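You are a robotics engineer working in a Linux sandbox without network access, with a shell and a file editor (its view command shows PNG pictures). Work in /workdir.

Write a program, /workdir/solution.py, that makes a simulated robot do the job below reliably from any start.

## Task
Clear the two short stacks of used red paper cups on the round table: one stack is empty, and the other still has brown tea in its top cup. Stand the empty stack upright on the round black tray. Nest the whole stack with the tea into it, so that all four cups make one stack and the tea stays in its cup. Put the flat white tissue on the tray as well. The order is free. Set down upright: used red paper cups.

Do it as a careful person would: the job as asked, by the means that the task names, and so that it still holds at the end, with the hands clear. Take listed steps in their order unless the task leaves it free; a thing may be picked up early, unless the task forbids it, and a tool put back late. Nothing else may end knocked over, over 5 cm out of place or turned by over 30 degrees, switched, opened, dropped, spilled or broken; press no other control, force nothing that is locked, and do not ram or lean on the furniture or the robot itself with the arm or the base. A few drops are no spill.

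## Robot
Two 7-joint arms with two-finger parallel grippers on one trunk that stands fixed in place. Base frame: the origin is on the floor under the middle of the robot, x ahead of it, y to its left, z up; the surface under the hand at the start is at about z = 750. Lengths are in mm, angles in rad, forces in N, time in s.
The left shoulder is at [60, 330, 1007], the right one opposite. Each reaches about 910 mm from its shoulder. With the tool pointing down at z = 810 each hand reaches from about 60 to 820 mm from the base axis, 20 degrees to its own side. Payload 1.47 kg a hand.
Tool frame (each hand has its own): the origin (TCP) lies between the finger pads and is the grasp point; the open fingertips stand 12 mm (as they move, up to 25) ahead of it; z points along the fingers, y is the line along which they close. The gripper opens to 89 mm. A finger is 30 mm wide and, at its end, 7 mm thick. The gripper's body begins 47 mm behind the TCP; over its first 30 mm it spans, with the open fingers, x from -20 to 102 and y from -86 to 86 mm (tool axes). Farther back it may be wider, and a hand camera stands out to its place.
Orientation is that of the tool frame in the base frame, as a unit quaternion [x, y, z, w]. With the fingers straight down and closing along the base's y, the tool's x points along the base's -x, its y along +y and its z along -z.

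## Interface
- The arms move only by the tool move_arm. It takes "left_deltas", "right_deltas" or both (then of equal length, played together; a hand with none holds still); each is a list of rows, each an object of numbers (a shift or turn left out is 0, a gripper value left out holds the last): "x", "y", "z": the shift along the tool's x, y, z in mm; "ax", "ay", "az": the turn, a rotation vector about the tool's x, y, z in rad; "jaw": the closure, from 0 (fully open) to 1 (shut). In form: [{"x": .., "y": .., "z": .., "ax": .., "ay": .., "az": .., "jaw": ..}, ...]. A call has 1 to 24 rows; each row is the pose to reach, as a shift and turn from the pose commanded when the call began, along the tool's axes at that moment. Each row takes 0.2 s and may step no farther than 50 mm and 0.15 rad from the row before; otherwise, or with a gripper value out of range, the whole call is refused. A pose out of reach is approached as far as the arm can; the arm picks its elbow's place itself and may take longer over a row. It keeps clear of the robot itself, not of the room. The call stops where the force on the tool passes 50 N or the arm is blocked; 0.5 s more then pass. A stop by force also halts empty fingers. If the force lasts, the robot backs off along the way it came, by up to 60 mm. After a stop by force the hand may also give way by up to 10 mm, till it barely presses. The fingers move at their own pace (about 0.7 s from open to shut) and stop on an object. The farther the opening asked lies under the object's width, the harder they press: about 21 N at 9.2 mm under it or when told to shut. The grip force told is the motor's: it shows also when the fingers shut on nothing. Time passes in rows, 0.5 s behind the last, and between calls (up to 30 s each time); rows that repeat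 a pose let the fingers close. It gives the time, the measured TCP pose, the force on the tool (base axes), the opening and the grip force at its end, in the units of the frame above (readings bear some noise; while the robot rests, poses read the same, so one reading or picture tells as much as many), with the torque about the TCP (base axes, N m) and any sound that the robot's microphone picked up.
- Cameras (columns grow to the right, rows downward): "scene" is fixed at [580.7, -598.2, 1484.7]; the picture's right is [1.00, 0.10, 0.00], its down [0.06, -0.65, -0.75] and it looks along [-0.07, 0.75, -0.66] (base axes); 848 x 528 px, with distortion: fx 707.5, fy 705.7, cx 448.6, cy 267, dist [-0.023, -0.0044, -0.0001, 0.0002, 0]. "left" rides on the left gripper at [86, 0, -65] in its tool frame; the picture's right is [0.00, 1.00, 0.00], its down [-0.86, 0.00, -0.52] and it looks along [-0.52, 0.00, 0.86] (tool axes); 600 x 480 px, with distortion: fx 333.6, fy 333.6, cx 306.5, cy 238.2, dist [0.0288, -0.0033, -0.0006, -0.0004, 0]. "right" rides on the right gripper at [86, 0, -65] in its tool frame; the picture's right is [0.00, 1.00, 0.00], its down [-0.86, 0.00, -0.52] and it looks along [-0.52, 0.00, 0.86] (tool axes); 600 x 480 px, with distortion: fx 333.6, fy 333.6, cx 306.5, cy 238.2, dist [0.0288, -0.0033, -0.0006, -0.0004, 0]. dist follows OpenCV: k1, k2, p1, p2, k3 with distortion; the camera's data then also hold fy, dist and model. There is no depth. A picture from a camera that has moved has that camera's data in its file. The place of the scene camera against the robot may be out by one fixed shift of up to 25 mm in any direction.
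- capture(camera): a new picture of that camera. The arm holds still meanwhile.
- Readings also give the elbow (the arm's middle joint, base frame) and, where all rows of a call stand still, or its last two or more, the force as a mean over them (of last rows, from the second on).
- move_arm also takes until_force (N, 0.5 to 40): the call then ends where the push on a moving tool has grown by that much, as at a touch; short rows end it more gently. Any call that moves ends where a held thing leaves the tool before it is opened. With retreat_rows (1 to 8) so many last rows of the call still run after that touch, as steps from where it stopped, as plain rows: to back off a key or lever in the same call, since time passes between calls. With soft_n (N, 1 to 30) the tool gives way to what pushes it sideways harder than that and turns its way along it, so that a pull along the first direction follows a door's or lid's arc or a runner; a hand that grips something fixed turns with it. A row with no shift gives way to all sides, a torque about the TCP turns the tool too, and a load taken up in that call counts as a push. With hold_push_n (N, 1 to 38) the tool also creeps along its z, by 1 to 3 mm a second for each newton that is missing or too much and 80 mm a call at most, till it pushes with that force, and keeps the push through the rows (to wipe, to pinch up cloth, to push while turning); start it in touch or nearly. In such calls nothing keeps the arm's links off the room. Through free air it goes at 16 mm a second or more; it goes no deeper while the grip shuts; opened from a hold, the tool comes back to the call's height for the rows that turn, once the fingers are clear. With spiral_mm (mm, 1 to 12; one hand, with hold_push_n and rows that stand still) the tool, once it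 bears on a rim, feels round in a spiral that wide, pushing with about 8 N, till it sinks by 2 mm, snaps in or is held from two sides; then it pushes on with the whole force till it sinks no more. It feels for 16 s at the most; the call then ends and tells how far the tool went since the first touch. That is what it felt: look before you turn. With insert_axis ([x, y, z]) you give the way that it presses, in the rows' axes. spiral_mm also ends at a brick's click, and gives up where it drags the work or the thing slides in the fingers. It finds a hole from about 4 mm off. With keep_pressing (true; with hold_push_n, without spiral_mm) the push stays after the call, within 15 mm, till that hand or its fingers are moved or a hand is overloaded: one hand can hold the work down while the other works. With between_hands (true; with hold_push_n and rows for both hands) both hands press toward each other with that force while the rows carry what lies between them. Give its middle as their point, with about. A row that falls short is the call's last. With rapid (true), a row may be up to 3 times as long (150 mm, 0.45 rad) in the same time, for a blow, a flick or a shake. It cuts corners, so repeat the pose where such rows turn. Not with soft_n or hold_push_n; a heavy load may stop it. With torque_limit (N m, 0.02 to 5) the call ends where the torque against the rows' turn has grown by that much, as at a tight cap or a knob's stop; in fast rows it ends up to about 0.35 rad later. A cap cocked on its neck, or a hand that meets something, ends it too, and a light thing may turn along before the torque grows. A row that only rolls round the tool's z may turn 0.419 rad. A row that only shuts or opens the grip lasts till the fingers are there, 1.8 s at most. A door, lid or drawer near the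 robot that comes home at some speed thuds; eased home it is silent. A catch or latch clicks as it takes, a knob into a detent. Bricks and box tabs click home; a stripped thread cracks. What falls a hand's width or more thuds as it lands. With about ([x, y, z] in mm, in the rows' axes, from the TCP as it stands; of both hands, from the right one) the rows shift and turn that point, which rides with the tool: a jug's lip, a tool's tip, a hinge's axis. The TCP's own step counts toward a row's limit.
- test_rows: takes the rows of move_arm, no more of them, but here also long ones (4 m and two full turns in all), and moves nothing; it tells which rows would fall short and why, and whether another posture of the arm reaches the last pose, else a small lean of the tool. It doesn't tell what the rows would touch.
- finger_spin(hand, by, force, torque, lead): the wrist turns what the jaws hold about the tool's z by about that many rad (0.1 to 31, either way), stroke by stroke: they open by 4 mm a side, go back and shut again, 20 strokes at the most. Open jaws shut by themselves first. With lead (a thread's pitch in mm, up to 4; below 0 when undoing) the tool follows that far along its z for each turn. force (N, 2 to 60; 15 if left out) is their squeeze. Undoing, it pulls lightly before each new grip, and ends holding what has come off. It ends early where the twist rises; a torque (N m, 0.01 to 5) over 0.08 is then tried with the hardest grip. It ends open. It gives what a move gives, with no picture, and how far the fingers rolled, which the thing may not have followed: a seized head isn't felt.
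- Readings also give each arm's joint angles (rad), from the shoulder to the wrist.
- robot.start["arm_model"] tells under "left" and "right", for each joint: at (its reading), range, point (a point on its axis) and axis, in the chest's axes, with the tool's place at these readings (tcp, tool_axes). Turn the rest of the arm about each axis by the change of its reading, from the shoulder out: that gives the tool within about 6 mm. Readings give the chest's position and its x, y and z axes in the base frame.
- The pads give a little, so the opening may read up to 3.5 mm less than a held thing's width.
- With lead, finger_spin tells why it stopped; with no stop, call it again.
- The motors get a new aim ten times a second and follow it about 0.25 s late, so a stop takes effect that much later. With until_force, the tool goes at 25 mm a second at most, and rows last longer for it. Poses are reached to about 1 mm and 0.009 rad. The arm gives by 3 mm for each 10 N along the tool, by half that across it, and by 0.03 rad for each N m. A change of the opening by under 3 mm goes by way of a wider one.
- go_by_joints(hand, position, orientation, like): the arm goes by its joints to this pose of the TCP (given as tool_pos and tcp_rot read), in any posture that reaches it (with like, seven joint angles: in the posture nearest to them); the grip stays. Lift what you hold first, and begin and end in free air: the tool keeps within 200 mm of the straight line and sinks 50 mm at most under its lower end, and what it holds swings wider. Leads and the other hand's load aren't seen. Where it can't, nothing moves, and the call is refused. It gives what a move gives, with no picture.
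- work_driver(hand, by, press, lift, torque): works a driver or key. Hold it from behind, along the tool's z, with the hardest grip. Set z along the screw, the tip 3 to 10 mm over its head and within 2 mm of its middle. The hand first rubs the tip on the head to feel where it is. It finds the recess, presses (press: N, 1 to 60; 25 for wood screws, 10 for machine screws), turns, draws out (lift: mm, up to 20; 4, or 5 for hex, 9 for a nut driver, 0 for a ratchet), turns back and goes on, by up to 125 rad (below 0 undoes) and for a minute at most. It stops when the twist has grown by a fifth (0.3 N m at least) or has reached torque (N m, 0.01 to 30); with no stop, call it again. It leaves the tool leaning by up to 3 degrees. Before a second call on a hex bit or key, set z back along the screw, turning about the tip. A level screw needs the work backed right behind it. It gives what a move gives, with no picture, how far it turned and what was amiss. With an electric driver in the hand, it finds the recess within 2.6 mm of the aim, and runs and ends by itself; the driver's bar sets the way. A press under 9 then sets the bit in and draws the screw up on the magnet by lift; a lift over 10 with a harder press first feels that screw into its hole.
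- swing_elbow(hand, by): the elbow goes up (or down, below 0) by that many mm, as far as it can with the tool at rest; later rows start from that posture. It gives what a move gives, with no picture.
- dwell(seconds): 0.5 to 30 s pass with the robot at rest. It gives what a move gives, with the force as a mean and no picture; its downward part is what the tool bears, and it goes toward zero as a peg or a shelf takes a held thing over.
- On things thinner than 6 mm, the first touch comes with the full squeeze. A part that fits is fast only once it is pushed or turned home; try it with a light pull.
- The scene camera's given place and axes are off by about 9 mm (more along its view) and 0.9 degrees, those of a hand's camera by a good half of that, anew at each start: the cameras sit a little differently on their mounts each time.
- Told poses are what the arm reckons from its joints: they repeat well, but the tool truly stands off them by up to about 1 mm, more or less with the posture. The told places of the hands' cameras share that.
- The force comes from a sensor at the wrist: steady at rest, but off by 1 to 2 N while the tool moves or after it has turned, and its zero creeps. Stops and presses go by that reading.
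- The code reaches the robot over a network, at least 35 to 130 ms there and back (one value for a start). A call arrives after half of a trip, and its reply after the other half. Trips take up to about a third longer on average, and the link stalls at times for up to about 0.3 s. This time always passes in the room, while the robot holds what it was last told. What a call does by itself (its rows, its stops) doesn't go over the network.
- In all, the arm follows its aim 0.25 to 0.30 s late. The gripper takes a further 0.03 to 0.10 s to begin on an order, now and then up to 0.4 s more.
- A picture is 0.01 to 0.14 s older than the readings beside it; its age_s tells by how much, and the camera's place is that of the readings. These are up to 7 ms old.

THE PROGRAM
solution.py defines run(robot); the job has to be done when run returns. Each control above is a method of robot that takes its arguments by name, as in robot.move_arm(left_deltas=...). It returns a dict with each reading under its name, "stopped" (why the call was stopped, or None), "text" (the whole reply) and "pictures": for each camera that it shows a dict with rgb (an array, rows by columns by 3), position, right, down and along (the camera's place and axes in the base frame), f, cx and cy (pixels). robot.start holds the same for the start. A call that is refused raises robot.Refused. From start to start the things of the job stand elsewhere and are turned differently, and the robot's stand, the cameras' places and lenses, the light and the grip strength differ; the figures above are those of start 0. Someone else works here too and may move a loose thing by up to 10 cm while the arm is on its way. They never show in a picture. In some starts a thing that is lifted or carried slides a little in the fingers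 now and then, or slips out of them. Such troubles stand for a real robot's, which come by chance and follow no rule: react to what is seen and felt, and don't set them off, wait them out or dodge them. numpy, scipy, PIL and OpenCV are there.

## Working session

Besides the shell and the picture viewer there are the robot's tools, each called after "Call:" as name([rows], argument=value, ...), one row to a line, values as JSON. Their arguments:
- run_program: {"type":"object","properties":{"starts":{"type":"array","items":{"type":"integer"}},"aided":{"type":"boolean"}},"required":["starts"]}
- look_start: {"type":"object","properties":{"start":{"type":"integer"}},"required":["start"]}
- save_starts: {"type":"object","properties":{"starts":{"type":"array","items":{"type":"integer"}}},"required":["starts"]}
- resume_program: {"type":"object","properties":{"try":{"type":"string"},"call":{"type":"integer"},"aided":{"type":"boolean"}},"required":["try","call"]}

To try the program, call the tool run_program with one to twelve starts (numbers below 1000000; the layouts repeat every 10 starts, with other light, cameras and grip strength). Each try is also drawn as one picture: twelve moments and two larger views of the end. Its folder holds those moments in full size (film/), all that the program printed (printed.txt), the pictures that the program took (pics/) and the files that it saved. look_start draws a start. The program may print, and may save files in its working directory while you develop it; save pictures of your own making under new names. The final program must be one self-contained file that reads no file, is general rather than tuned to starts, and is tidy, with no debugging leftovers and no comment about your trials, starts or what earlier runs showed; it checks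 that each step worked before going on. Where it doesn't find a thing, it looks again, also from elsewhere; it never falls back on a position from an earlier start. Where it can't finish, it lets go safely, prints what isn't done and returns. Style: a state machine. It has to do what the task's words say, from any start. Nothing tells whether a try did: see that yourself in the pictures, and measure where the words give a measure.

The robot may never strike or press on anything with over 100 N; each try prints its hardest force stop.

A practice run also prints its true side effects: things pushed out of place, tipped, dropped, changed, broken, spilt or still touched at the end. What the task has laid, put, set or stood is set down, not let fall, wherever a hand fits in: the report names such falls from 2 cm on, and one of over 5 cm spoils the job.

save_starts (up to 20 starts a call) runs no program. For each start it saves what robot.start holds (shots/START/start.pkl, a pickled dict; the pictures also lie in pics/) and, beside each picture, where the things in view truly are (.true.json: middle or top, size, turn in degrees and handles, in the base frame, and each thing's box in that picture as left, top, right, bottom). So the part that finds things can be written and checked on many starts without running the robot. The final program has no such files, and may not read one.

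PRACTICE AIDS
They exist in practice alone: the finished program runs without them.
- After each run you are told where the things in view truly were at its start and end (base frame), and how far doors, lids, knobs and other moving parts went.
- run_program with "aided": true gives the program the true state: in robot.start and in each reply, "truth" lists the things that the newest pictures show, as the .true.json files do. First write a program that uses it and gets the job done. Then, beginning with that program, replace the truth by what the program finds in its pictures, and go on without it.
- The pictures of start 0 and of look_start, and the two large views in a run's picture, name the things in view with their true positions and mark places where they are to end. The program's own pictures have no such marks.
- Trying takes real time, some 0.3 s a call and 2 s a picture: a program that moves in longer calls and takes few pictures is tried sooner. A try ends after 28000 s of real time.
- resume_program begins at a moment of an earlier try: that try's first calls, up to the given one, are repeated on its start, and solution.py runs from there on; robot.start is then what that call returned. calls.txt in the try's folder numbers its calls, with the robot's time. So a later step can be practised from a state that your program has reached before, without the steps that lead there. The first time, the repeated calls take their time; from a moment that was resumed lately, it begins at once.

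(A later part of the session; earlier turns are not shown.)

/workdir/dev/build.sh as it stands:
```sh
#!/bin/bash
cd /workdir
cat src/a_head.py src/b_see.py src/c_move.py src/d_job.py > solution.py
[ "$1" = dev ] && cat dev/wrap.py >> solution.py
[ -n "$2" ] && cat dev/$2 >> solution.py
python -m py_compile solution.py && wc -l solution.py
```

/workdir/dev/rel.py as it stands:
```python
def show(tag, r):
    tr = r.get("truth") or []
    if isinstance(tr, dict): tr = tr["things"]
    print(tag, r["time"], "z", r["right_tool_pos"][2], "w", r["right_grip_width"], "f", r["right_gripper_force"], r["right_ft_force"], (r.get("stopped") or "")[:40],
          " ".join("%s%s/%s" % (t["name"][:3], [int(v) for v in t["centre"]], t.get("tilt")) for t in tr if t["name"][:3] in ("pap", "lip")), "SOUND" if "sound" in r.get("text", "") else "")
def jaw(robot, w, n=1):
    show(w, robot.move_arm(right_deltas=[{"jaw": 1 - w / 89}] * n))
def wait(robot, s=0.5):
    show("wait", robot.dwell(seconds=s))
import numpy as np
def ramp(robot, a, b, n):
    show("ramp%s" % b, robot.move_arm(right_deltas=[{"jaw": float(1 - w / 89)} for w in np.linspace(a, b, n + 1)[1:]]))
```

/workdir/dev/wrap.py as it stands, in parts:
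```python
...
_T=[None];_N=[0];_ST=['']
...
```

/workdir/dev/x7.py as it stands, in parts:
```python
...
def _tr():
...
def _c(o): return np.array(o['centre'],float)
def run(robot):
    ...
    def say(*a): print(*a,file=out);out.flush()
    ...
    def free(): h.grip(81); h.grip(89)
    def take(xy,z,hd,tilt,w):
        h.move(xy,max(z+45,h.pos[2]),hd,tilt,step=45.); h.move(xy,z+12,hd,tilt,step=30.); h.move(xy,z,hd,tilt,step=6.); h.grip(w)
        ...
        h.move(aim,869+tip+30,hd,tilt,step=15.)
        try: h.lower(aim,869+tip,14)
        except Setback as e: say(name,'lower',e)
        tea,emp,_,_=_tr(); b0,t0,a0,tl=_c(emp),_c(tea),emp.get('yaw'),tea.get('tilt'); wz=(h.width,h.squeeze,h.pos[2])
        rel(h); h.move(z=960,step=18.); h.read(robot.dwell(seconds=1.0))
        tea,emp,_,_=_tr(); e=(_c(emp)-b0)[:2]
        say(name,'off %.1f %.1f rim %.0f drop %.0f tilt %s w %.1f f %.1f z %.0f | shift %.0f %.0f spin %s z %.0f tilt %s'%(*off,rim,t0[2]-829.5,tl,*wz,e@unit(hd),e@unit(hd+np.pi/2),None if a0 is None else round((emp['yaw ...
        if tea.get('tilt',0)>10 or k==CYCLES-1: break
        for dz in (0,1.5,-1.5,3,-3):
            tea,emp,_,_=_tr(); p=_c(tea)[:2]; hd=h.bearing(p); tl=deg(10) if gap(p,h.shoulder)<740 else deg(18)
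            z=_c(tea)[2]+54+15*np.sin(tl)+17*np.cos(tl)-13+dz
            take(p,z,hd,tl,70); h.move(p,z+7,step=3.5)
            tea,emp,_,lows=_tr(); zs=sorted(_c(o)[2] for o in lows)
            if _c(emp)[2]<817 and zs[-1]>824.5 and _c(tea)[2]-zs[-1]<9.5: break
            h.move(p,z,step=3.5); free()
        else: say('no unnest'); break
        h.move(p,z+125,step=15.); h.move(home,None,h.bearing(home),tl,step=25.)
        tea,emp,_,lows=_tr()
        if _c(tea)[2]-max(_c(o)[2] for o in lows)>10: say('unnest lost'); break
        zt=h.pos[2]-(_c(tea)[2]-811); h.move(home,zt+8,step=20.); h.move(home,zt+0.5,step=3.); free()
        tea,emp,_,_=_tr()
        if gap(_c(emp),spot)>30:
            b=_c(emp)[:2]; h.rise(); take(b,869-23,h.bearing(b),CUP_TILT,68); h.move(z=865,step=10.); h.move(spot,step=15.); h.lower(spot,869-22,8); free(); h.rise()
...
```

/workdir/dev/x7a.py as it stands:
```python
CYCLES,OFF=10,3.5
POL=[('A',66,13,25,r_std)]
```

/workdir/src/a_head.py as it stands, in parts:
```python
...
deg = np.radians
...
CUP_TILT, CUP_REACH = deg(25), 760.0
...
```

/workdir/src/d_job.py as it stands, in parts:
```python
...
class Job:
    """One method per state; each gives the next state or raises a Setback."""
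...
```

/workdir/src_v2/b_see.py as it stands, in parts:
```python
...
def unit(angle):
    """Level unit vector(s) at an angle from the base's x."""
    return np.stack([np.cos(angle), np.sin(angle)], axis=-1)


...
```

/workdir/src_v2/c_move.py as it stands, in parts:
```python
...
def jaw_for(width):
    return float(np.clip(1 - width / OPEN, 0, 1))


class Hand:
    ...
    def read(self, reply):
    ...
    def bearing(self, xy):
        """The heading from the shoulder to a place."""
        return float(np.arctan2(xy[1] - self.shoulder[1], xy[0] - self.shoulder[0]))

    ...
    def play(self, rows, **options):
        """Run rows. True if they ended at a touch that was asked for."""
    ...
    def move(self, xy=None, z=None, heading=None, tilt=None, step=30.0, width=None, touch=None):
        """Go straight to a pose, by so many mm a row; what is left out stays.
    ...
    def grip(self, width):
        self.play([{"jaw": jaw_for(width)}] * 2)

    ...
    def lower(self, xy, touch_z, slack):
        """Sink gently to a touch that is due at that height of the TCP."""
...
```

Call:
run_program(starts=[10432,677], aided=true)

```text
start 10432: the program crashed; ended at 57 s after 31 calls; force stops 0; side effects: none; picture: runs/050_start10432/film.png
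truly, at the start (base frame, mm): used paper cup middle [420.0, -46.0, 804.0], turned 15.0 degrees; round tray middle [735.0, 112.0, 762.0], turned -167.0 degrees; used paper cup middle [413.0, 52.0, 804.0], turned 120.0 degrees; cup a top [420.0, -46.0, 764.0], turned -90.0 degrees; used tissue middle [365.0, 246.0, 750.0], its own corners [[270.0, 341.0, 750.0], [270.0, 151.0, 750.0], [460.0, 151.0, 750.0], [460.0, 341.0, 750.0]], 100% lying open; lipstick-stained paper cup middle [420.0, -46.0, 811.0], turned -90.0 degrees; paper cup of cold tea middle [413.0, 52.0, 811.0], turned -90.0 degrees
truly, at the end (base frame, mm): used paper cup middle [653.0, 57.0, 808.0], turned -38.0 degrees; round tray middle [735.0, 112.0, 762.0], turned -167.0 degrees; used paper cup middle [653.0, 58.0, 822.0], turned 115.0 degrees; cup a top [653.0, 58.0, 768.0], turned -143.0 degrees; used tissue middle [365.0, 246.0, 750.0], its own corners [[270.0, 341.0, 750.0], [270.0, 151.0, 750.0], [460.0, 151.0, 750.0], [460.0, 341.0, 750.0]], 100% lying open; paper cup of cold tea middle [653.0, 58.0, 829.0], turned -95.0 degrees; lipstick-stained paper cup middle [653.0, 58.0, 815.0], turned -143.0 degrees
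Traceback (most recent call last):
  File "solution.py", line 1069, in run
    take(p,z,hd,tl,70); h.move(p,z+7,step=3.5)
    ~~~~^^^^^^^^^^^^^^
  File "solution.py", line 1043, in take
    h.move(xy,max(z+45,h.pos[2]),hd,tilt,step=45.); h.move(xy,z+12,hd,tilt,step=30.); h.move(xy,z,hd,tilt,step=6.); h.grip(w)
                                                    ~~~~~~^^^^^^^^^^^^^^^^^^^^^^^^^^
  File "solution.py", line 444, in move
    raise Setback(f"the {self.name} hand fell short of its aim")
<run_path>.Setback: the right hand fell short of its aim

start 677: the program crashed; ended at 66 s after 38 calls; force stops 0; side effects: none; picture: runs/050_start677/film.png
truly, at the start (base frame, mm): used paper cup middle [420.0, -46.0, 804.0], turned 15.0 degrees; round tray middle [714.0, 111.0, 762.0], turned -70.0 degrees; used paper cup middle [413.0, 52.0, 804.0], turned 120.0 degrees; cup a top [420.0, -46.0, 764.0], turned -90.0 degrees; used tissue middle [365.0, 246.0, 750.0], its own corners [[270.0, 341.0, 750.0], [270.0, 151.0, 750.0], [460.0, 151.0, 750.0], [460.0, 341.0, 750.0]], 100% lying open; lipstick-stained paper cup middle [420.0, -46.0, 811.0], turned -90.0 degrees; paper cup of cold tea middle [413.0, 52.0, 811.0], turned -90.0 degrees
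truly, at the end (base frame, mm): used paper cup middle [633.0, 58.0, 808.0], turned -35.0 degrees; round tray middle [714.0, 111.0, 762.0], turned -70.0 degrees; used paper cup middle [632.0, 58.0, 822.0], turned 100.0 degrees; cup a top [632.0, 58.0, 768.0], turned -140.0 degrees; used tissue middle [365.0, 246.0, 750.0], its own corners [[270.0, 341.0, 750.0], [270.0, 151.0, 750.0], [460.0, 151.0, 750.0], [460.0, 341.0, 750.0]], 100% lying open; paper cup of cold tea middle [632.0, 58.0, 829.0], turned -109.0 degrees; lipstick-stained paper cup middle [632.0, 58.0, 815.0], turned -140.0 degrees
Traceback (most recent call last):
  File "solution.py", line 1069, in run
    take(p,z,hd,tl,70); h.move(p,z+7,step=3.5)
    ~~~~^^^^^^^^^^^^^^
  File "solution.py", line 1043, in take
    h.move(xy,max(z+45,h.pos[2]),hd,tilt,step=45.); h.move(xy,z+12,hd,tilt,step=30.); h.move(xy,z,hd,tilt,step=6.); h.grip(w)
    ~~~~~~^^^^^^^^^^^^^^^^^^^^^^^^^^^^^^^^^^^^^^^^
  File "solution.py", line 444, in move
    raise Setback(f"the {self.name} hand fell short of its aim")
<run_path>.Setback: the right hand fell short of its aim
```

```bash
cd /workdir; cat runs/050_*/drill.txt
```

```text
A off 1.7 0.7 rim 6 drop 16 tilt 1 w 69.2 f 11.0 z 892 | shift 1 1 spin 0 z 829 tilt 0
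A off 3.5 -0.3 rim 11 drop 20 tilt 0 w 69.6 f 10.1 z 891 | shift 1 -1 spin 1 z 829 tilt 0
```

```bash
cd /workdir && sed -i 's/tl=deg(10) if gap(p,h.shoulder)<740 else deg(18)/tl=deg(25)/' dev/x7.py && cat dev/x7.py dev/x7a.py > dev/x7_.py; dev/build.sh dev x7_.py
```

```text
1085 solution.py
```

Call:
run_program(starts=[10432,677], aided=true)

```text
start 10432: the program ran to its end; ended at 129 s after 77 calls; force stops 0; side effects: cup used1 is still touched; picture: runs/051_start10432/film.png
truly, at the start (base frame, mm): used paper cup middle [420.0, -46.0, 804.0], turned 15.0 degrees; round tray middle [735.0, 112.0, 762.0], turned -167.0 degrees; used paper cup middle [413.0, 52.0, 804.0], turned 120.0 degrees; cup a top [420.0, -46.0, 764.0], turned -90.0 degrees; used tissue middle [365.0, 246.0, 750.0], its own corners [[270.0, 341.0, 750.0], [270.0, 151.0, 750.0], [460.0, 151.0, 750.0], [460.0, 341.0, 750.0]], 100% lying open; lipstick-stained paper cup middle [420.0, -46.0, 811.0], turned -90.0 degrees; paper cup of cold tea middle [413.0, 52.0, 811.0], turned -90.0 degrees
truly, at the end (base frame, mm): used paper cup middle [648.0, 52.0, 808.0], turned -47.0 degrees; round tray middle [735.0, 112.0, 762.0], turned -167.0 degrees; used paper cup middle [647.0, 52.0, 822.0], turned 104.0 degrees; used tissue middle [365.0, 246.0, 750.0], its own corners [[270.0, 341.0, 750.0], [270.0, 151.0, 750.0], [460.0, 151.0, 750.0], [460.0, 341.0, 750.0]], 100% lying open; paper cup of cold tea middle [413.0, 51.0, 948.0], turned -95.0 degrees; lipstick-stained paper cup middle [647.0, 52.0, 815.0], turned -152.0 degrees

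start 677: the program ran to its end; ended at 488 s after 318 calls; force stops 0; side effects: none; picture: runs/051_start677/film.png
truly, at the start (base frame, mm): used paper cup middle [420.0, -46.0, 804.0], turned 15.0 degrees; round tray middle [714.0, 111.0, 762.0], turned -70.0 degrees; used paper cup middle [413.0, 52.0, 804.0], turned 120.0 degrees; cup a top [420.0, -46.0, 764.0], turned -90.0 degrees; used tissue middle [365.0, 246.0, 750.0], its own corners [[270.0, 341.0, 750.0], [270.0, 151.0, 750.0], [460.0, 151.0, 750.0], [460.0, 341.0, 750.0]], 100% lying open; lipstick-stained paper cup middle [420.0, -46.0, 811.0], turned -90.0 degrees; paper cup of cold tea middle [413.0, 52.0, 811.0], turned -90.0 degrees
truly, at the end (base frame, mm): used paper cup middle [645.0, 57.0, 808.0], turned -41.0 degrees; round tray middle [714.0, 111.0, 762.0], turned -70.0 degrees; used paper cup middle [645.0, 57.0, 822.0], turned 136.0 degrees; cup a top [645.0, 56.0, 768.0], turned -146.0 degrees; used tissue middle [365.0, 246.0, 750.0], its own corners [[270.0, 341.0, 750.0], [270.0, 151.0, 750.0], [460.0, 151.0, 750.0], [460.0, 341.0, 750.0]], 100% lying open; paper cup of cold tea middle [645.0, 57.0, 829.0], turned -75.0 degrees; lipstick-stained paper cup middle [645.0, 56.0, 815.0], turned -146.0 degrees
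```

```bash
cd /workdir; cat runs/051_*/drill.txt
```

```text
A off 1.7 0.7 rim 11 drop 20 tilt 0 w 69.2 f 10.5 z 892 | shift 0 0 spin 0 z 829 tilt 0
A off 1.0 0.5 rim 9 drop 18 tilt 1 w 69.6 f 11.6 z 892 | shift 0 0 spin 0 z 829 tilt 0
unnest lost
A off 3.5 -0.3 rim 11 drop 20 tilt 0 w 69.3 f 11.6 z 892 | shift 1 -1 spin 1 z 829 tilt 0
A off 2.5 -1.1 rim 9 drop 18 tilt 1 w 69.6 f 11.3 z 892 | shift 0 -1 spin 0 z 829 tilt 0
A off -3.3 -0.7 rim 12 drop 20 tilt 0 w 69.6 f 10.3 z 891 | shift 0 0 spin -1 z 829 tilt 0
A off -0.3 0.8 rim 12 drop 20 tilt 0 w 69.6 f 10.5 z 892 | shift 0 0 spin 0 z 829 tilt 0
A off -1.9 -0.0 rim 10 drop 18 tilt 1 w 69.9 f 10.5 z 892 | shift -1 -0 spin 0 z 829 tilt 0
A off 2.0 0.3 rim 10 drop 18 tilt 1 w 69.6 f 10.6 z 892 | shift 1 -1 spin -1 z 829 tilt 0
A off -0.4 -0.7 rim 10 drop 18 tilt 1 w 69.3 f 11.5 z 892 | shift 0 -1 spin 0 z 829 tilt 0
A off -2.3 -0.3 rim 10 drop 18 tilt 0 w 69.6 f 11.5 z 892 | shift 0 0 spin 1 z 829 tilt 0
A off -0.1 0.2 rim 9 drop 18 tilt 1 w 69.9 f 11.0 z 892 | shift 0 0 spin 0 z 829 tilt 0
A off -2.2 0.4 rim 11 drop 18 tilt 1 w 69.6 f 11.3 z 892 | shift 7 0 spin 0 z 829 tilt 0
```

```bash
cd /workdir && cat > dev/x8.py <<'EOF'
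# ---- drill: from just before the tea grip, the same path with another width or depth
def run(robot):
    job=Job(robot); h=job.hands[1]
    def tr():
        t=_T[0]; t=t['things'] if isinstance(t,dict) else t
        return sorted([o for o in t if o['name'].startswith('used paper')],key=lambda o:o['centre'][2])
    aim=np.array([646.9,57.3]) if max(o['centre'][0] for o in tr())>630 else np.array([611.8,72.6])
    hd=h.bearing(aim); z=h.pos[2]+13-DEPTH
    if DEPTH!=13: h.move(z=z,step=8.)
    h.grip(W); h.move(z=z+45,step=11.); h.move(z=998+13-DEPTH,step=15.); h.move(aim-90*unit(hd),None,hd,CUP_TILT,step=20.)
    h.move(aim,869+115-DEPTH+24,step=20.); h.lower(aim,869+23,9)
    b,t=tr(); print('W',W,'depth',DEPTH,'w',h.width,h.squeeze,'z',h.pos[2],'drop',t['centre'][2]-822,b['centre'],t['centre'],b['yaw'],t['yaw'])
    h.grip(81); h.grip(89); h.read(robot.dwell(seconds=1.0)); b2,t=tr(); print(' shift',np.subtract(b2['centre'],b['centre']),'spin',b2['yaw']-b['yaw'])
EOF
cat > dev/v8.sh <<'EOF'
cd /workdir; (cat dev/x8.py; echo "W,DEPTH=$1,$2") > dev/x8_.py; dev/build.sh dev x8_.py >/dev/null
EOF
chmod +x dev/v8.sh; dev/v8.sh 66 13; sed -n 60,66p runs/035_start677/calls.txt | tr '\n' ';'
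```

```text
60 109.9 s capture;61 111.8 s move_arm;62 111.9 s capture;63 114.8 s move_arm;64 116.6 s move_arm;65 118.8 s move_arm;66 118.9 s capture;
```

Call:
resume_program(try="036_start10432", call=62, aided=true)

```text
start 10432: the program ran to its end; ended at 138 s after 10 calls; force stops 0; side effects: none; picture: runs/052_start10432/film.png
truly, at the start (base frame, mm): used paper cup middle [420.0, -46.0, 804.0], turned 15.0 degrees; round tray middle [735.0, 112.0, 762.0], turned -167.0 degrees; used paper cup middle [413.0, 52.0, 804.0], turned 120.0 degrees; cup a top [420.0, -46.0, 764.0], turned -90.0 degrees; used tissue middle [365.0, 246.0, 750.0], its own corners [[270.0, 341.0, 750.0], [270.0, 151.0, 750.0], [460.0, 151.0, 750.0], [460.0, 341.0, 750.0]], 100% lying open; lipstick-stained paper cup middle [420.0, -46.0, 811.0], turned -90.0 degrees; paper cup of cold tea middle [413.0, 52.0, 811.0], turned -90.0 degrees
truly, at the end (base frame, mm): used paper cup middle [648.0, 58.0, 808.0], turned -41.0 degrees; round tray middle [735.0, 112.0, 762.0], turned -167.0 degrees; used paper cup middle [647.0, 58.0, 822.0], turned 106.0 degrees; cup a top [647.0, 58.0, 768.0], turned -146.0 degrees; used tissue middle [758.0, 122.0, 768.0], its own corners [[690.0, 190.0, 767.0], [723.0, 39.0, 755.0], [831.0, 165.0, 754.0], [814.0, 63.0, 757.0]], 43% lying open; paper cup of cold tea middle [647.0, 58.0, 829.0], turned -104.0 degrees; lipstick-stained paper cup middle [647.0, 58.0, 815.0], turned -146.0 degrees
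W 66 depth 13 w 69.6 11.3 z 891.9 drop 18.0 [648.0, 58.0, 808.0] [647.0, 57.0, 840.0] -41.0 107.0
 shift [0. 0. 0.] spin 0.0
```

```bash
cd /workdir && dev/v8.sh 70 13
```

```text
(no output)
```

Call:
resume_program(try="036_start10432", call=62, aided=true)

```text
start 10432: the program ran to its end; ended at 139 s after 10 calls; force stops 0; side effects: none; picture: runs/053_start10432/film.png
truly, at the start (base frame, mm): used paper cup middle [420.0, -46.0, 804.0], turned 15.0 degrees; round tray middle [735.0, 112.0, 762.0], turned -167.0 degrees; used paper cup middle [413.0, 52.0, 804.0], turned 120.0 degrees; cup a top [420.0, -46.0, 764.0], turned -90.0 degrees; used tissue middle [365.0, 246.0, 750.0], its own corners [[270.0, 341.0, 750.0], [270.0, 151.0, 750.0], [460.0, 151.0, 750.0], [460.0, 341.0, 750.0]], 100% lying open; lipstick-stained paper cup middle [420.0, -46.0, 811.0], turned -90.0 degrees; paper cup of cold tea middle [413.0, 52.0, 811.0], turned -90.0 degrees
truly, at the end (base frame, mm): used paper cup middle [647.0, 58.0, 808.0], turned -41.0 degrees; round tray middle [735.0, 112.0, 762.0], turned -167.0 degrees; used paper cup middle [647.0, 57.0, 822.0], turned 106.0 degrees; cup a top [647.0, 58.0, 768.0], turned -147.0 degrees; used tissue middle [758.0, 122.0, 768.0], its own corners [[690.0, 190.0, 767.0], [723.0, 39.0, 755.0], [831.0, 165.0, 754.0], [814.0, 63.0, 757.0]], 43% lying open; paper cup of cold tea middle [647.0, 57.0, 829.0], turned -104.0 degrees; lipstick-stained paper cup middle [647.0, 58.0, 815.0], turned -147.0 degrees
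W 70 depth 13 w 72.0 7.8 z 891.7 drop 19.0 [648.0, 59.0, 808.0] [647.0, 57.0, 841.0] -41.0 107.0
 shift [-1. -1.  0.] spin 0.0
```

```bash
cd /workdir && dev/v8.sh 66 4
```

```text
(no output)
```

Call:
resume_program(try="036_start10432", call=62, aided=true)

```text
start 10432: the program ran to its end; ended at 139 s after 11 calls; force stops 0; side effects: none; picture: runs/054_start10432/film.png
truly, at the start (base frame, mm): used paper cup middle [420.0, -46.0, 804.0], turned 15.0 degrees; round tray middle [735.0, 112.0, 762.0], turned -167.0 degrees; used paper cup middle [413.0, 52.0, 804.0], turned 120.0 degrees; cup a top [420.0, -46.0, 764.0], turned -90.0 degrees; used tissue middle [365.0, 246.0, 750.0], its own corners [[270.0, 341.0, 750.0], [270.0, 151.0, 750.0], [460.0, 151.0, 750.0], [460.0, 341.0, 750.0]], 100% lying open; lipstick-stained paper cup middle [420.0, -46.0, 811.0], turned -90.0 degrees; paper cup of cold tea middle [413.0, 52.0, 811.0], turned -90.0 degrees
truly, at the end (base frame, mm): used paper cup middle [647.0, 57.0, 808.0], turned -42.0 degrees; round tray middle [735.0, 112.0, 762.0], turned -167.0 degrees; used paper cup middle [647.0, 57.0, 822.0], turned 106.0 degrees; cup a top [647.0, 57.0, 768.0], turned -147.0 degrees; used tissue middle [758.0, 122.0, 768.0], its own corners [[690.0, 190.0, 767.0], [723.0, 39.0, 755.0], [831.0, 165.0, 754.0], [814.0, 63.0, 757.0]], 43% lying open; paper cup of cold tea middle [647.0, 57.0, 829.0], turned -104.0 degrees; lipstick-stained paper cup middle [647.0, 57.0, 815.0], turned -147.0 degrees
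W 66 depth 4 w 69.6 11.5 z 892.9 drop 10.0 [647.0, 57.0, 808.0] [647.0, 56.0, 832.0] -41.0 107.0
 shift [0. 0. 0.] spin -1.0
```

```bash
cd /workdir && cat > dev/x9.py <<'EOF'
# ---- drill: from a bad nesting state, MODE 0: release on the table; MODE 1: out and in again
def run(robot):
    job=Job(robot); h=job.hands[1]
    def tr():
        t=_T[0]; t=t['things'] if isinstance(t,dict) else t
        return [(o['name'][:3],[int(v) for v in o['centre']],o['yaw'],o['tilt']) for o in t if 'paper' in o['name']]
    aim=h.pos[:2].copy(); h.move(z=998,step=12.); print(tr())
    if MODE==0:
        xy=aim-200*unit(h.heading); h.move(xy,step=20.); h.move(xy,875,step=20.); h.lower(xy,865-11,8)
    else: h.lower(aim,869+23,9)
    print(h.width,h.squeeze,h.pos[2],tr()); h.grip(89); h.read(robot.dwell(seconds=1.0)); print(tr())
EOF
(cat dev/x9.py; echo MODE=0) > dev/x9_.py; dev/build.sh dev x9_.py
```

```text
1028 solution.py
```

Call:
resume_program(try="036_start10432", call=71, aided=true)

```text
start 10432: the program ran to its end; ended at 148 s after 7 calls; force stops 0; side effects: none; picture: runs/055_start10432/film.png
truly, at the start (base frame, mm): used paper cup middle [420.0, -46.0, 804.0], turned 15.0 degrees; round tray middle [735.0, 112.0, 762.0], turned -167.0 degrees; used paper cup middle [413.0, 52.0, 804.0], turned 120.0 degrees; cup a top [420.0, -46.0, 764.0], turned -90.0 degrees; used tissue middle [365.0, 246.0, 750.0], its own corners [[270.0, 341.0, 750.0], [270.0, 151.0, 750.0], [460.0, 151.0, 750.0], [460.0, 341.0, 750.0]], 100% lying open; lipstick-stained paper cup middle [420.0, -46.0, 811.0], turned -90.0 degrees; paper cup of cold tea middle [413.0, 52.0, 811.0], turned -90.0 degrees
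truly, at the end (base frame, mm): used paper cup middle [648.0, 58.0, 808.0], turned -42.0 degrees; round tray middle [735.0, 112.0, 762.0], turned -167.0 degrees; used paper cup middle [478.0, -54.0, 804.0], turned 107.0 degrees; used tissue middle [758.0, 122.0, 768.0], its own corners [[690.0, 190.0, 767.0], [723.0, 39.0, 755.0], [831.0, 165.0, 754.0], [814.0, 63.0, 757.0]], 43% lying open; paper cup of cold tea middle [478.0, -54.0, 811.0], turned -103.0 degrees; lipstick-stained paper cup middle [647.0, 58.0, 815.0], turned -147.0 degrees
[('use', [648, 58, 808], -42.0, 0), ('use', [646, 58, 948], 107.0, 1), ('pap', [647, 58, 955], -103.0, 1), ('lip', [647, 58, 815], -147.0, 0)]
69.6 11.5 856.0 [('use', [648, 58, 808], -42.0, 0), ('use', [480, -53, 805], 107.0, 2), ('pap', [480, -53, 812], -103.0, 2), ('lip', [647, 58, 815], -147.0, 0)]
[('use', [648, 58, 808], -42.0, 0), ('use', [478, -54, 804], 107.0, 0), ('pap', [478, -54, 811], -103.0, 0), ('lip', [647, 58, 815], -147.0, 0)]
```

```bash
cd /workdir && (cat dev/x9.py; echo MODE=1) > dev/x9_.py; dev/build.sh dev x9_.py
```

```text
1028 solution.py
```

Call:
resume_program(try="036_start10432", call=71, aided=true)

```text
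start 10432: the program ran to its end; ended at 147 s after 5 calls; force stops 0; side effects: none; picture: runs/056_start10432/film.png
truly, at the start (base frame, mm): used paper cup middle [420.0, -46.0, 804.0], turned 15.0 degrees; round tray middle [735.0, 112.0, 762.0], turned -167.0 degrees; used paper cup middle [413.0, 52.0, 804.0], turned 120.0 degrees; cup a top [420.0, -46.0, 764.0], turned -90.0 degrees; used tissue middle [365.0, 246.0, 750.0], its own corners [[270.0, 341.0, 750.0], [270.0, 151.0, 750.0], [460.0, 151.0, 750.0], [460.0, 341.0, 750.0]], 100% lying open; lipstick-stained paper cup middle [420.0, -46.0, 811.0], turned -90.0 degrees; paper cup of cold tea middle [413.0, 52.0, 811.0], turned -90.0 degrees
truly, at the end (base frame, mm): used paper cup middle [646.0, 56.0, 808.0], turned -41.0 degrees; round tray middle [735.0, 112.0, 762.0], turned -167.0 degrees; used paper cup middle [645.0, 56.0, 822.0], turned 106.0 degrees; cup a top [645.0, 56.0, 768.0], turned -146.0 degrees; used tissue middle [758.0, 122.0, 768.0], its own corners [[690.0, 190.0, 767.0], [723.0, 39.0, 755.0], [831.0, 165.0, 754.0], [814.0, 63.0, 757.0]], 43% lying open; paper cup of cold tea middle [645.0, 56.0, 829.0], turned -104.0 degrees; lipstick-stained paper cup middle [645.0, 56.0, 815.0], turned -146.0 degrees
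[('use', [647, 58, 808], -42.0, 0), ('use', [646, 57, 947], 107.0, 1), ('pap', [646, 57, 955], -103.0, 1), ('lip', [647, 58, 815], -147.0, 0)]
69.6 11.4 892.0 [('use', [647, 58, 808], -42.0, 0), ('use', [647, 57, 841], 107.0, 1), ('pap', [647, 57, 848], -103.0, 1), ('lip', [647, 58, 815], -147.0, 0)]
[('use', [646, 56, 808], -41.0, 0), ('use', [645, 56, 822], 106.0, 0), ('pap', [645, 56, 829], -104.0, 0), ('lip', [645, 56, 815], -146.0, 0)]
```

```bash
cd /workdir && cat dev/rel.py > solution.py; cat >> solution.py <<'EOF'
def run(robot):
    d=3.0
    show("press", robot.move_arm(right_deltas=[{"x": -d*k*0.4226, "z": d*k*0.9063} for k in (.5,1,1)]))
    jaw(robot, 73.5, 8); jaw(robot, 81, 2); jaw(robot, 89, 2); wait(robot)
EOF
```

```text
(no output)
```

Call:
resume_program(try="036_start10432", call=71, aided=true)

```text
start 10432: the program ran to its end; ended at 142 s after 5 calls; force stops 0; side effects: none; picture: runs/057_start10432/film.png
truly, at the start (base frame, mm): used paper cup middle [420.0, -46.0, 804.0], turned 15.0 degrees; round tray middle [735.0, 112.0, 762.0], turned -167.0 degrees; used paper cup middle [413.0, 52.0, 804.0], turned 120.0 degrees; cup a top [420.0, -46.0, 764.0], turned -90.0 degrees; used tissue middle [365.0, 246.0, 750.0], its own corners [[270.0, 341.0, 750.0], [270.0, 151.0, 750.0], [460.0, 151.0, 750.0], [460.0, 341.0, 750.0]], 100% lying open; lipstick-stained paper cup middle [420.0, -46.0, 811.0], turned -90.0 degrees; paper cup of cold tea middle [413.0, 52.0, 811.0], turned -90.0 degrees
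truly, at the end (base frame, mm): used paper cup middle [647.0, 57.0, 808.0], turned -42.0 degrees; round tray middle [735.0, 112.0, 762.0], turned -167.0 degrees; used paper cup middle [647.0, 57.0, 822.0], turned 105.0 degrees; cup a top [647.0, 57.0, 768.0], turned -147.0 degrees; used tissue middle [758.0, 122.0, 768.0], its own corners [[690.0, 190.0, 767.0], [723.0, 39.0, 755.0], [831.0, 165.0, 754.0], [814.0, 63.0, 757.0]], 43% lying open; paper cup of cold tea middle [647.0, 57.0, 829.0], turned -105.0 degrees; lipstick-stained paper cup middle [647.0, 57.0, 815.0], turned -147.0 degrees
press 136.3 z 890.5 w 69.6 f 11.5 [0.6, 0.0, 1.1]  pap[646, 57, 846]/1 lip[647, 58, 814]/0 
73.5 138.8 z 890.0 w 75.2 f 5.2 [-0.2, 0.3, 0.4]  pap[647, 58, 830]/0 lip[647, 57, 814]/0 
81 139.9 z 890.0 w 81.6 f 1.2 [-0.1, 0.2, -0.3]  pap[647, 57, 829]/0 lip[647, 57, 815]/0 
89 141.1 z 890.0 w 88.8 f 0.0 [0.1, 0.2, -0.2]  pap[647, 57, 829]/0 lip[647, 57, 815]/0 
wait 142.2 z 890.0 w 88.8 f 0.0 [0.1, 0.3, -0.3]  pap[647, 57, 829]/0 lip[647, 57, 815]/0
```

Call:
resume_program(try="035_start677", call=72, aided=true)

```text
start 677: the program ran to its end; ended at 140 s after 5 calls; force stops 0; side effects: none; picture: runs/058_start677/film.png
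truly, at the start (base frame, mm): used paper cup middle [420.0, -46.0, 804.0], turned 15.0 degrees; round tray middle [714.0, 111.0, 762.0], turned -70.0 degrees; used paper cup middle [413.0, 52.0, 804.0], turned 120.0 degrees; cup a top [420.0, -46.0, 764.0], turned -90.0 degrees; used tissue middle [365.0, 246.0, 750.0], its own corners [[270.0, 341.0, 750.0], [270.0, 151.0, 750.0], [460.0, 151.0, 750.0], [460.0, 341.0, 750.0]], 100% lying open; lipstick-stained paper cup middle [420.0, -46.0, 811.0], turned -90.0 degrees; paper cup of cold tea middle [413.0, 52.0, 811.0], turned -90.0 degrees
truly, at the end (base frame, mm): used paper cup middle [612.0, 73.0, 808.0], turned -38.0 degrees; round tray middle [714.0, 111.0, 762.0], turned -70.0 degrees; used paper cup middle [612.0, 73.0, 822.0], turned 109.0 degrees; cup a top [612.0, 73.0, 768.0], turned -143.0 degrees; used tissue middle [747.0, 121.0, 766.0], its own corners [[683.0, 181.0, 755.0], [695.0, 63.0, 761.0], [858.0, 94.0, 756.0], [817.0, 170.0, 754.0]], 56% lying open; paper cup of cold tea middle [612.0, 73.0, 829.0], turned -101.0 degrees; lipstick-stained paper cup middle [612.0, 73.0, 815.0], turned -143.0 degrees
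press 133.7 z 890.2 w 69.6 f 11.4 [0.7, -0.3, 0.9]  pap[612, 72, 846]/1 lip[613, 73, 814]/0 
73.5 136.2 z 889.4 w 75.7 f 6.0 [0.1, -0.1, 0.1]  pap[613, 73, 830]/0 lip[612, 73, 814]/0 
81 137.4 z 889.3 w 82.1 f 1.6 [0.1, 0.1, 0.0]  pap[612, 73, 829]/0 lip[612, 73, 815]/0 
89 138.9 z 889.3 w 88.7 f 0.0 [0.1, 0.0, 0.0]  pap[612, 73, 829]/0 lip[612, 73, 815]/0 
wait 140.0 z 889.3 w 88.7 f 0.1 [0.2, 0.0, 0.1]  pap[612, 73, 829]/0 lip[612, 73, 815]/0
```

```bash
cd /workdir && python - <<'EOF'
p='dev/x7.py'; s=open(p).read()
old=s[s.index("        for dz in (0,1.5,-1.5,3,-3):"):s.index("        zt=h.pos[2]-")]
new='''        for dz in (0,-1,1.5,-2,3,-3,0):
            tea,emp,_,_=_tr(); p=_c(emp)[:2]; hd=h.bearing(p); tl=deg(25)
            z=883+15*np.sin(tl)+17*np.cos(tl)-14+dz
            take(p,z,hd,tl,68); h.move(p,z+7,step=3.5)
            tea,emp,_,lows=_tr(); zs=sorted(_c(o)[2] for o in lows)
            if _c(emp)[2]<817 and zs[-1]>824.5 and _c(tea)[2]-zs[-1]<9.5:
                h.move(p,z+30,step=8.); tea,emp,_,lows=_tr()
                if max(_c(o)[2] for o in lows)>845 and _c(emp)[2]<817: break
            h.move(p,z+1,step=5.); free()
        else: say('no unnest'); break
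        h.move(p,z+125,step=15.); h.move(home,None,h.bearing(home),tl,step=25.)
        tea,emp,_,lows=_tr()
        if _c(tea)[2]-max(_c(o)[2] for o in lows)>10: say('unnest lost'); break
'''
s=s.replace(old,new)
s+='''def r_pin(h):
    h.move(z=h.pos[2]-3.5,step=1.5); h.play([{'jaw':jaw_for(max(73.5,h.width+3.5))}]*8); h.grip(81); h.grip(89)
'''
open(p,'w').write(s)
EOF
cat > dev/x7a.py <<'EOF'
CYCLES,OFF=8,2.5
POL=[('tight',61,13,25,r_std),('tight+pin',61,13,25,r_pin),('tight+short',61,5,25,r_std),('light',70,13,25,r_std)]
EOF
cat > dev/dr.py <<'EOF'
import sys,re,collections,numpy as np
R=collections.defaultdict(list);other=[]
for f in sys.argv[1:]:
    for l in open(f):
        m=re.match(r'(\S+) off (\S+) (\S+) rim (\S+) drop (\S+) .*shift (\S+) (\S+) spin (\S+) z (\S+) tilt (\S+)',l)
        if not m: other.append(f.split('/')[1][9:]+':'+l.strip()[:70]); continue
        R[m[1]].append((int(round(np.hypot(float(m[6]),float(m[7])))),abs(float(m[8])),float(m[5]),float(m[10]),float(m[4])))
for k,v in R.items():
    v=np.array(v); print(k,len(v),'drop %.0f rim %.0f..%.0f'%(v[:,2].mean(),v[:,4].min(),v[:,4].max()),'shifts',sorted(v[:,0].astype(int).tolist())[::-1][:14],'spins',sorted(v[:,1].astype(int).tolist())[::-1][:5],'tipped',int((v[:,3]>10).sum()))
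print(other)
EOF
cat dev/x7.py dev/x7a.py > dev/x7_.py; dev/build.sh dev x7_.py
```

```text
1089 solution.py
```

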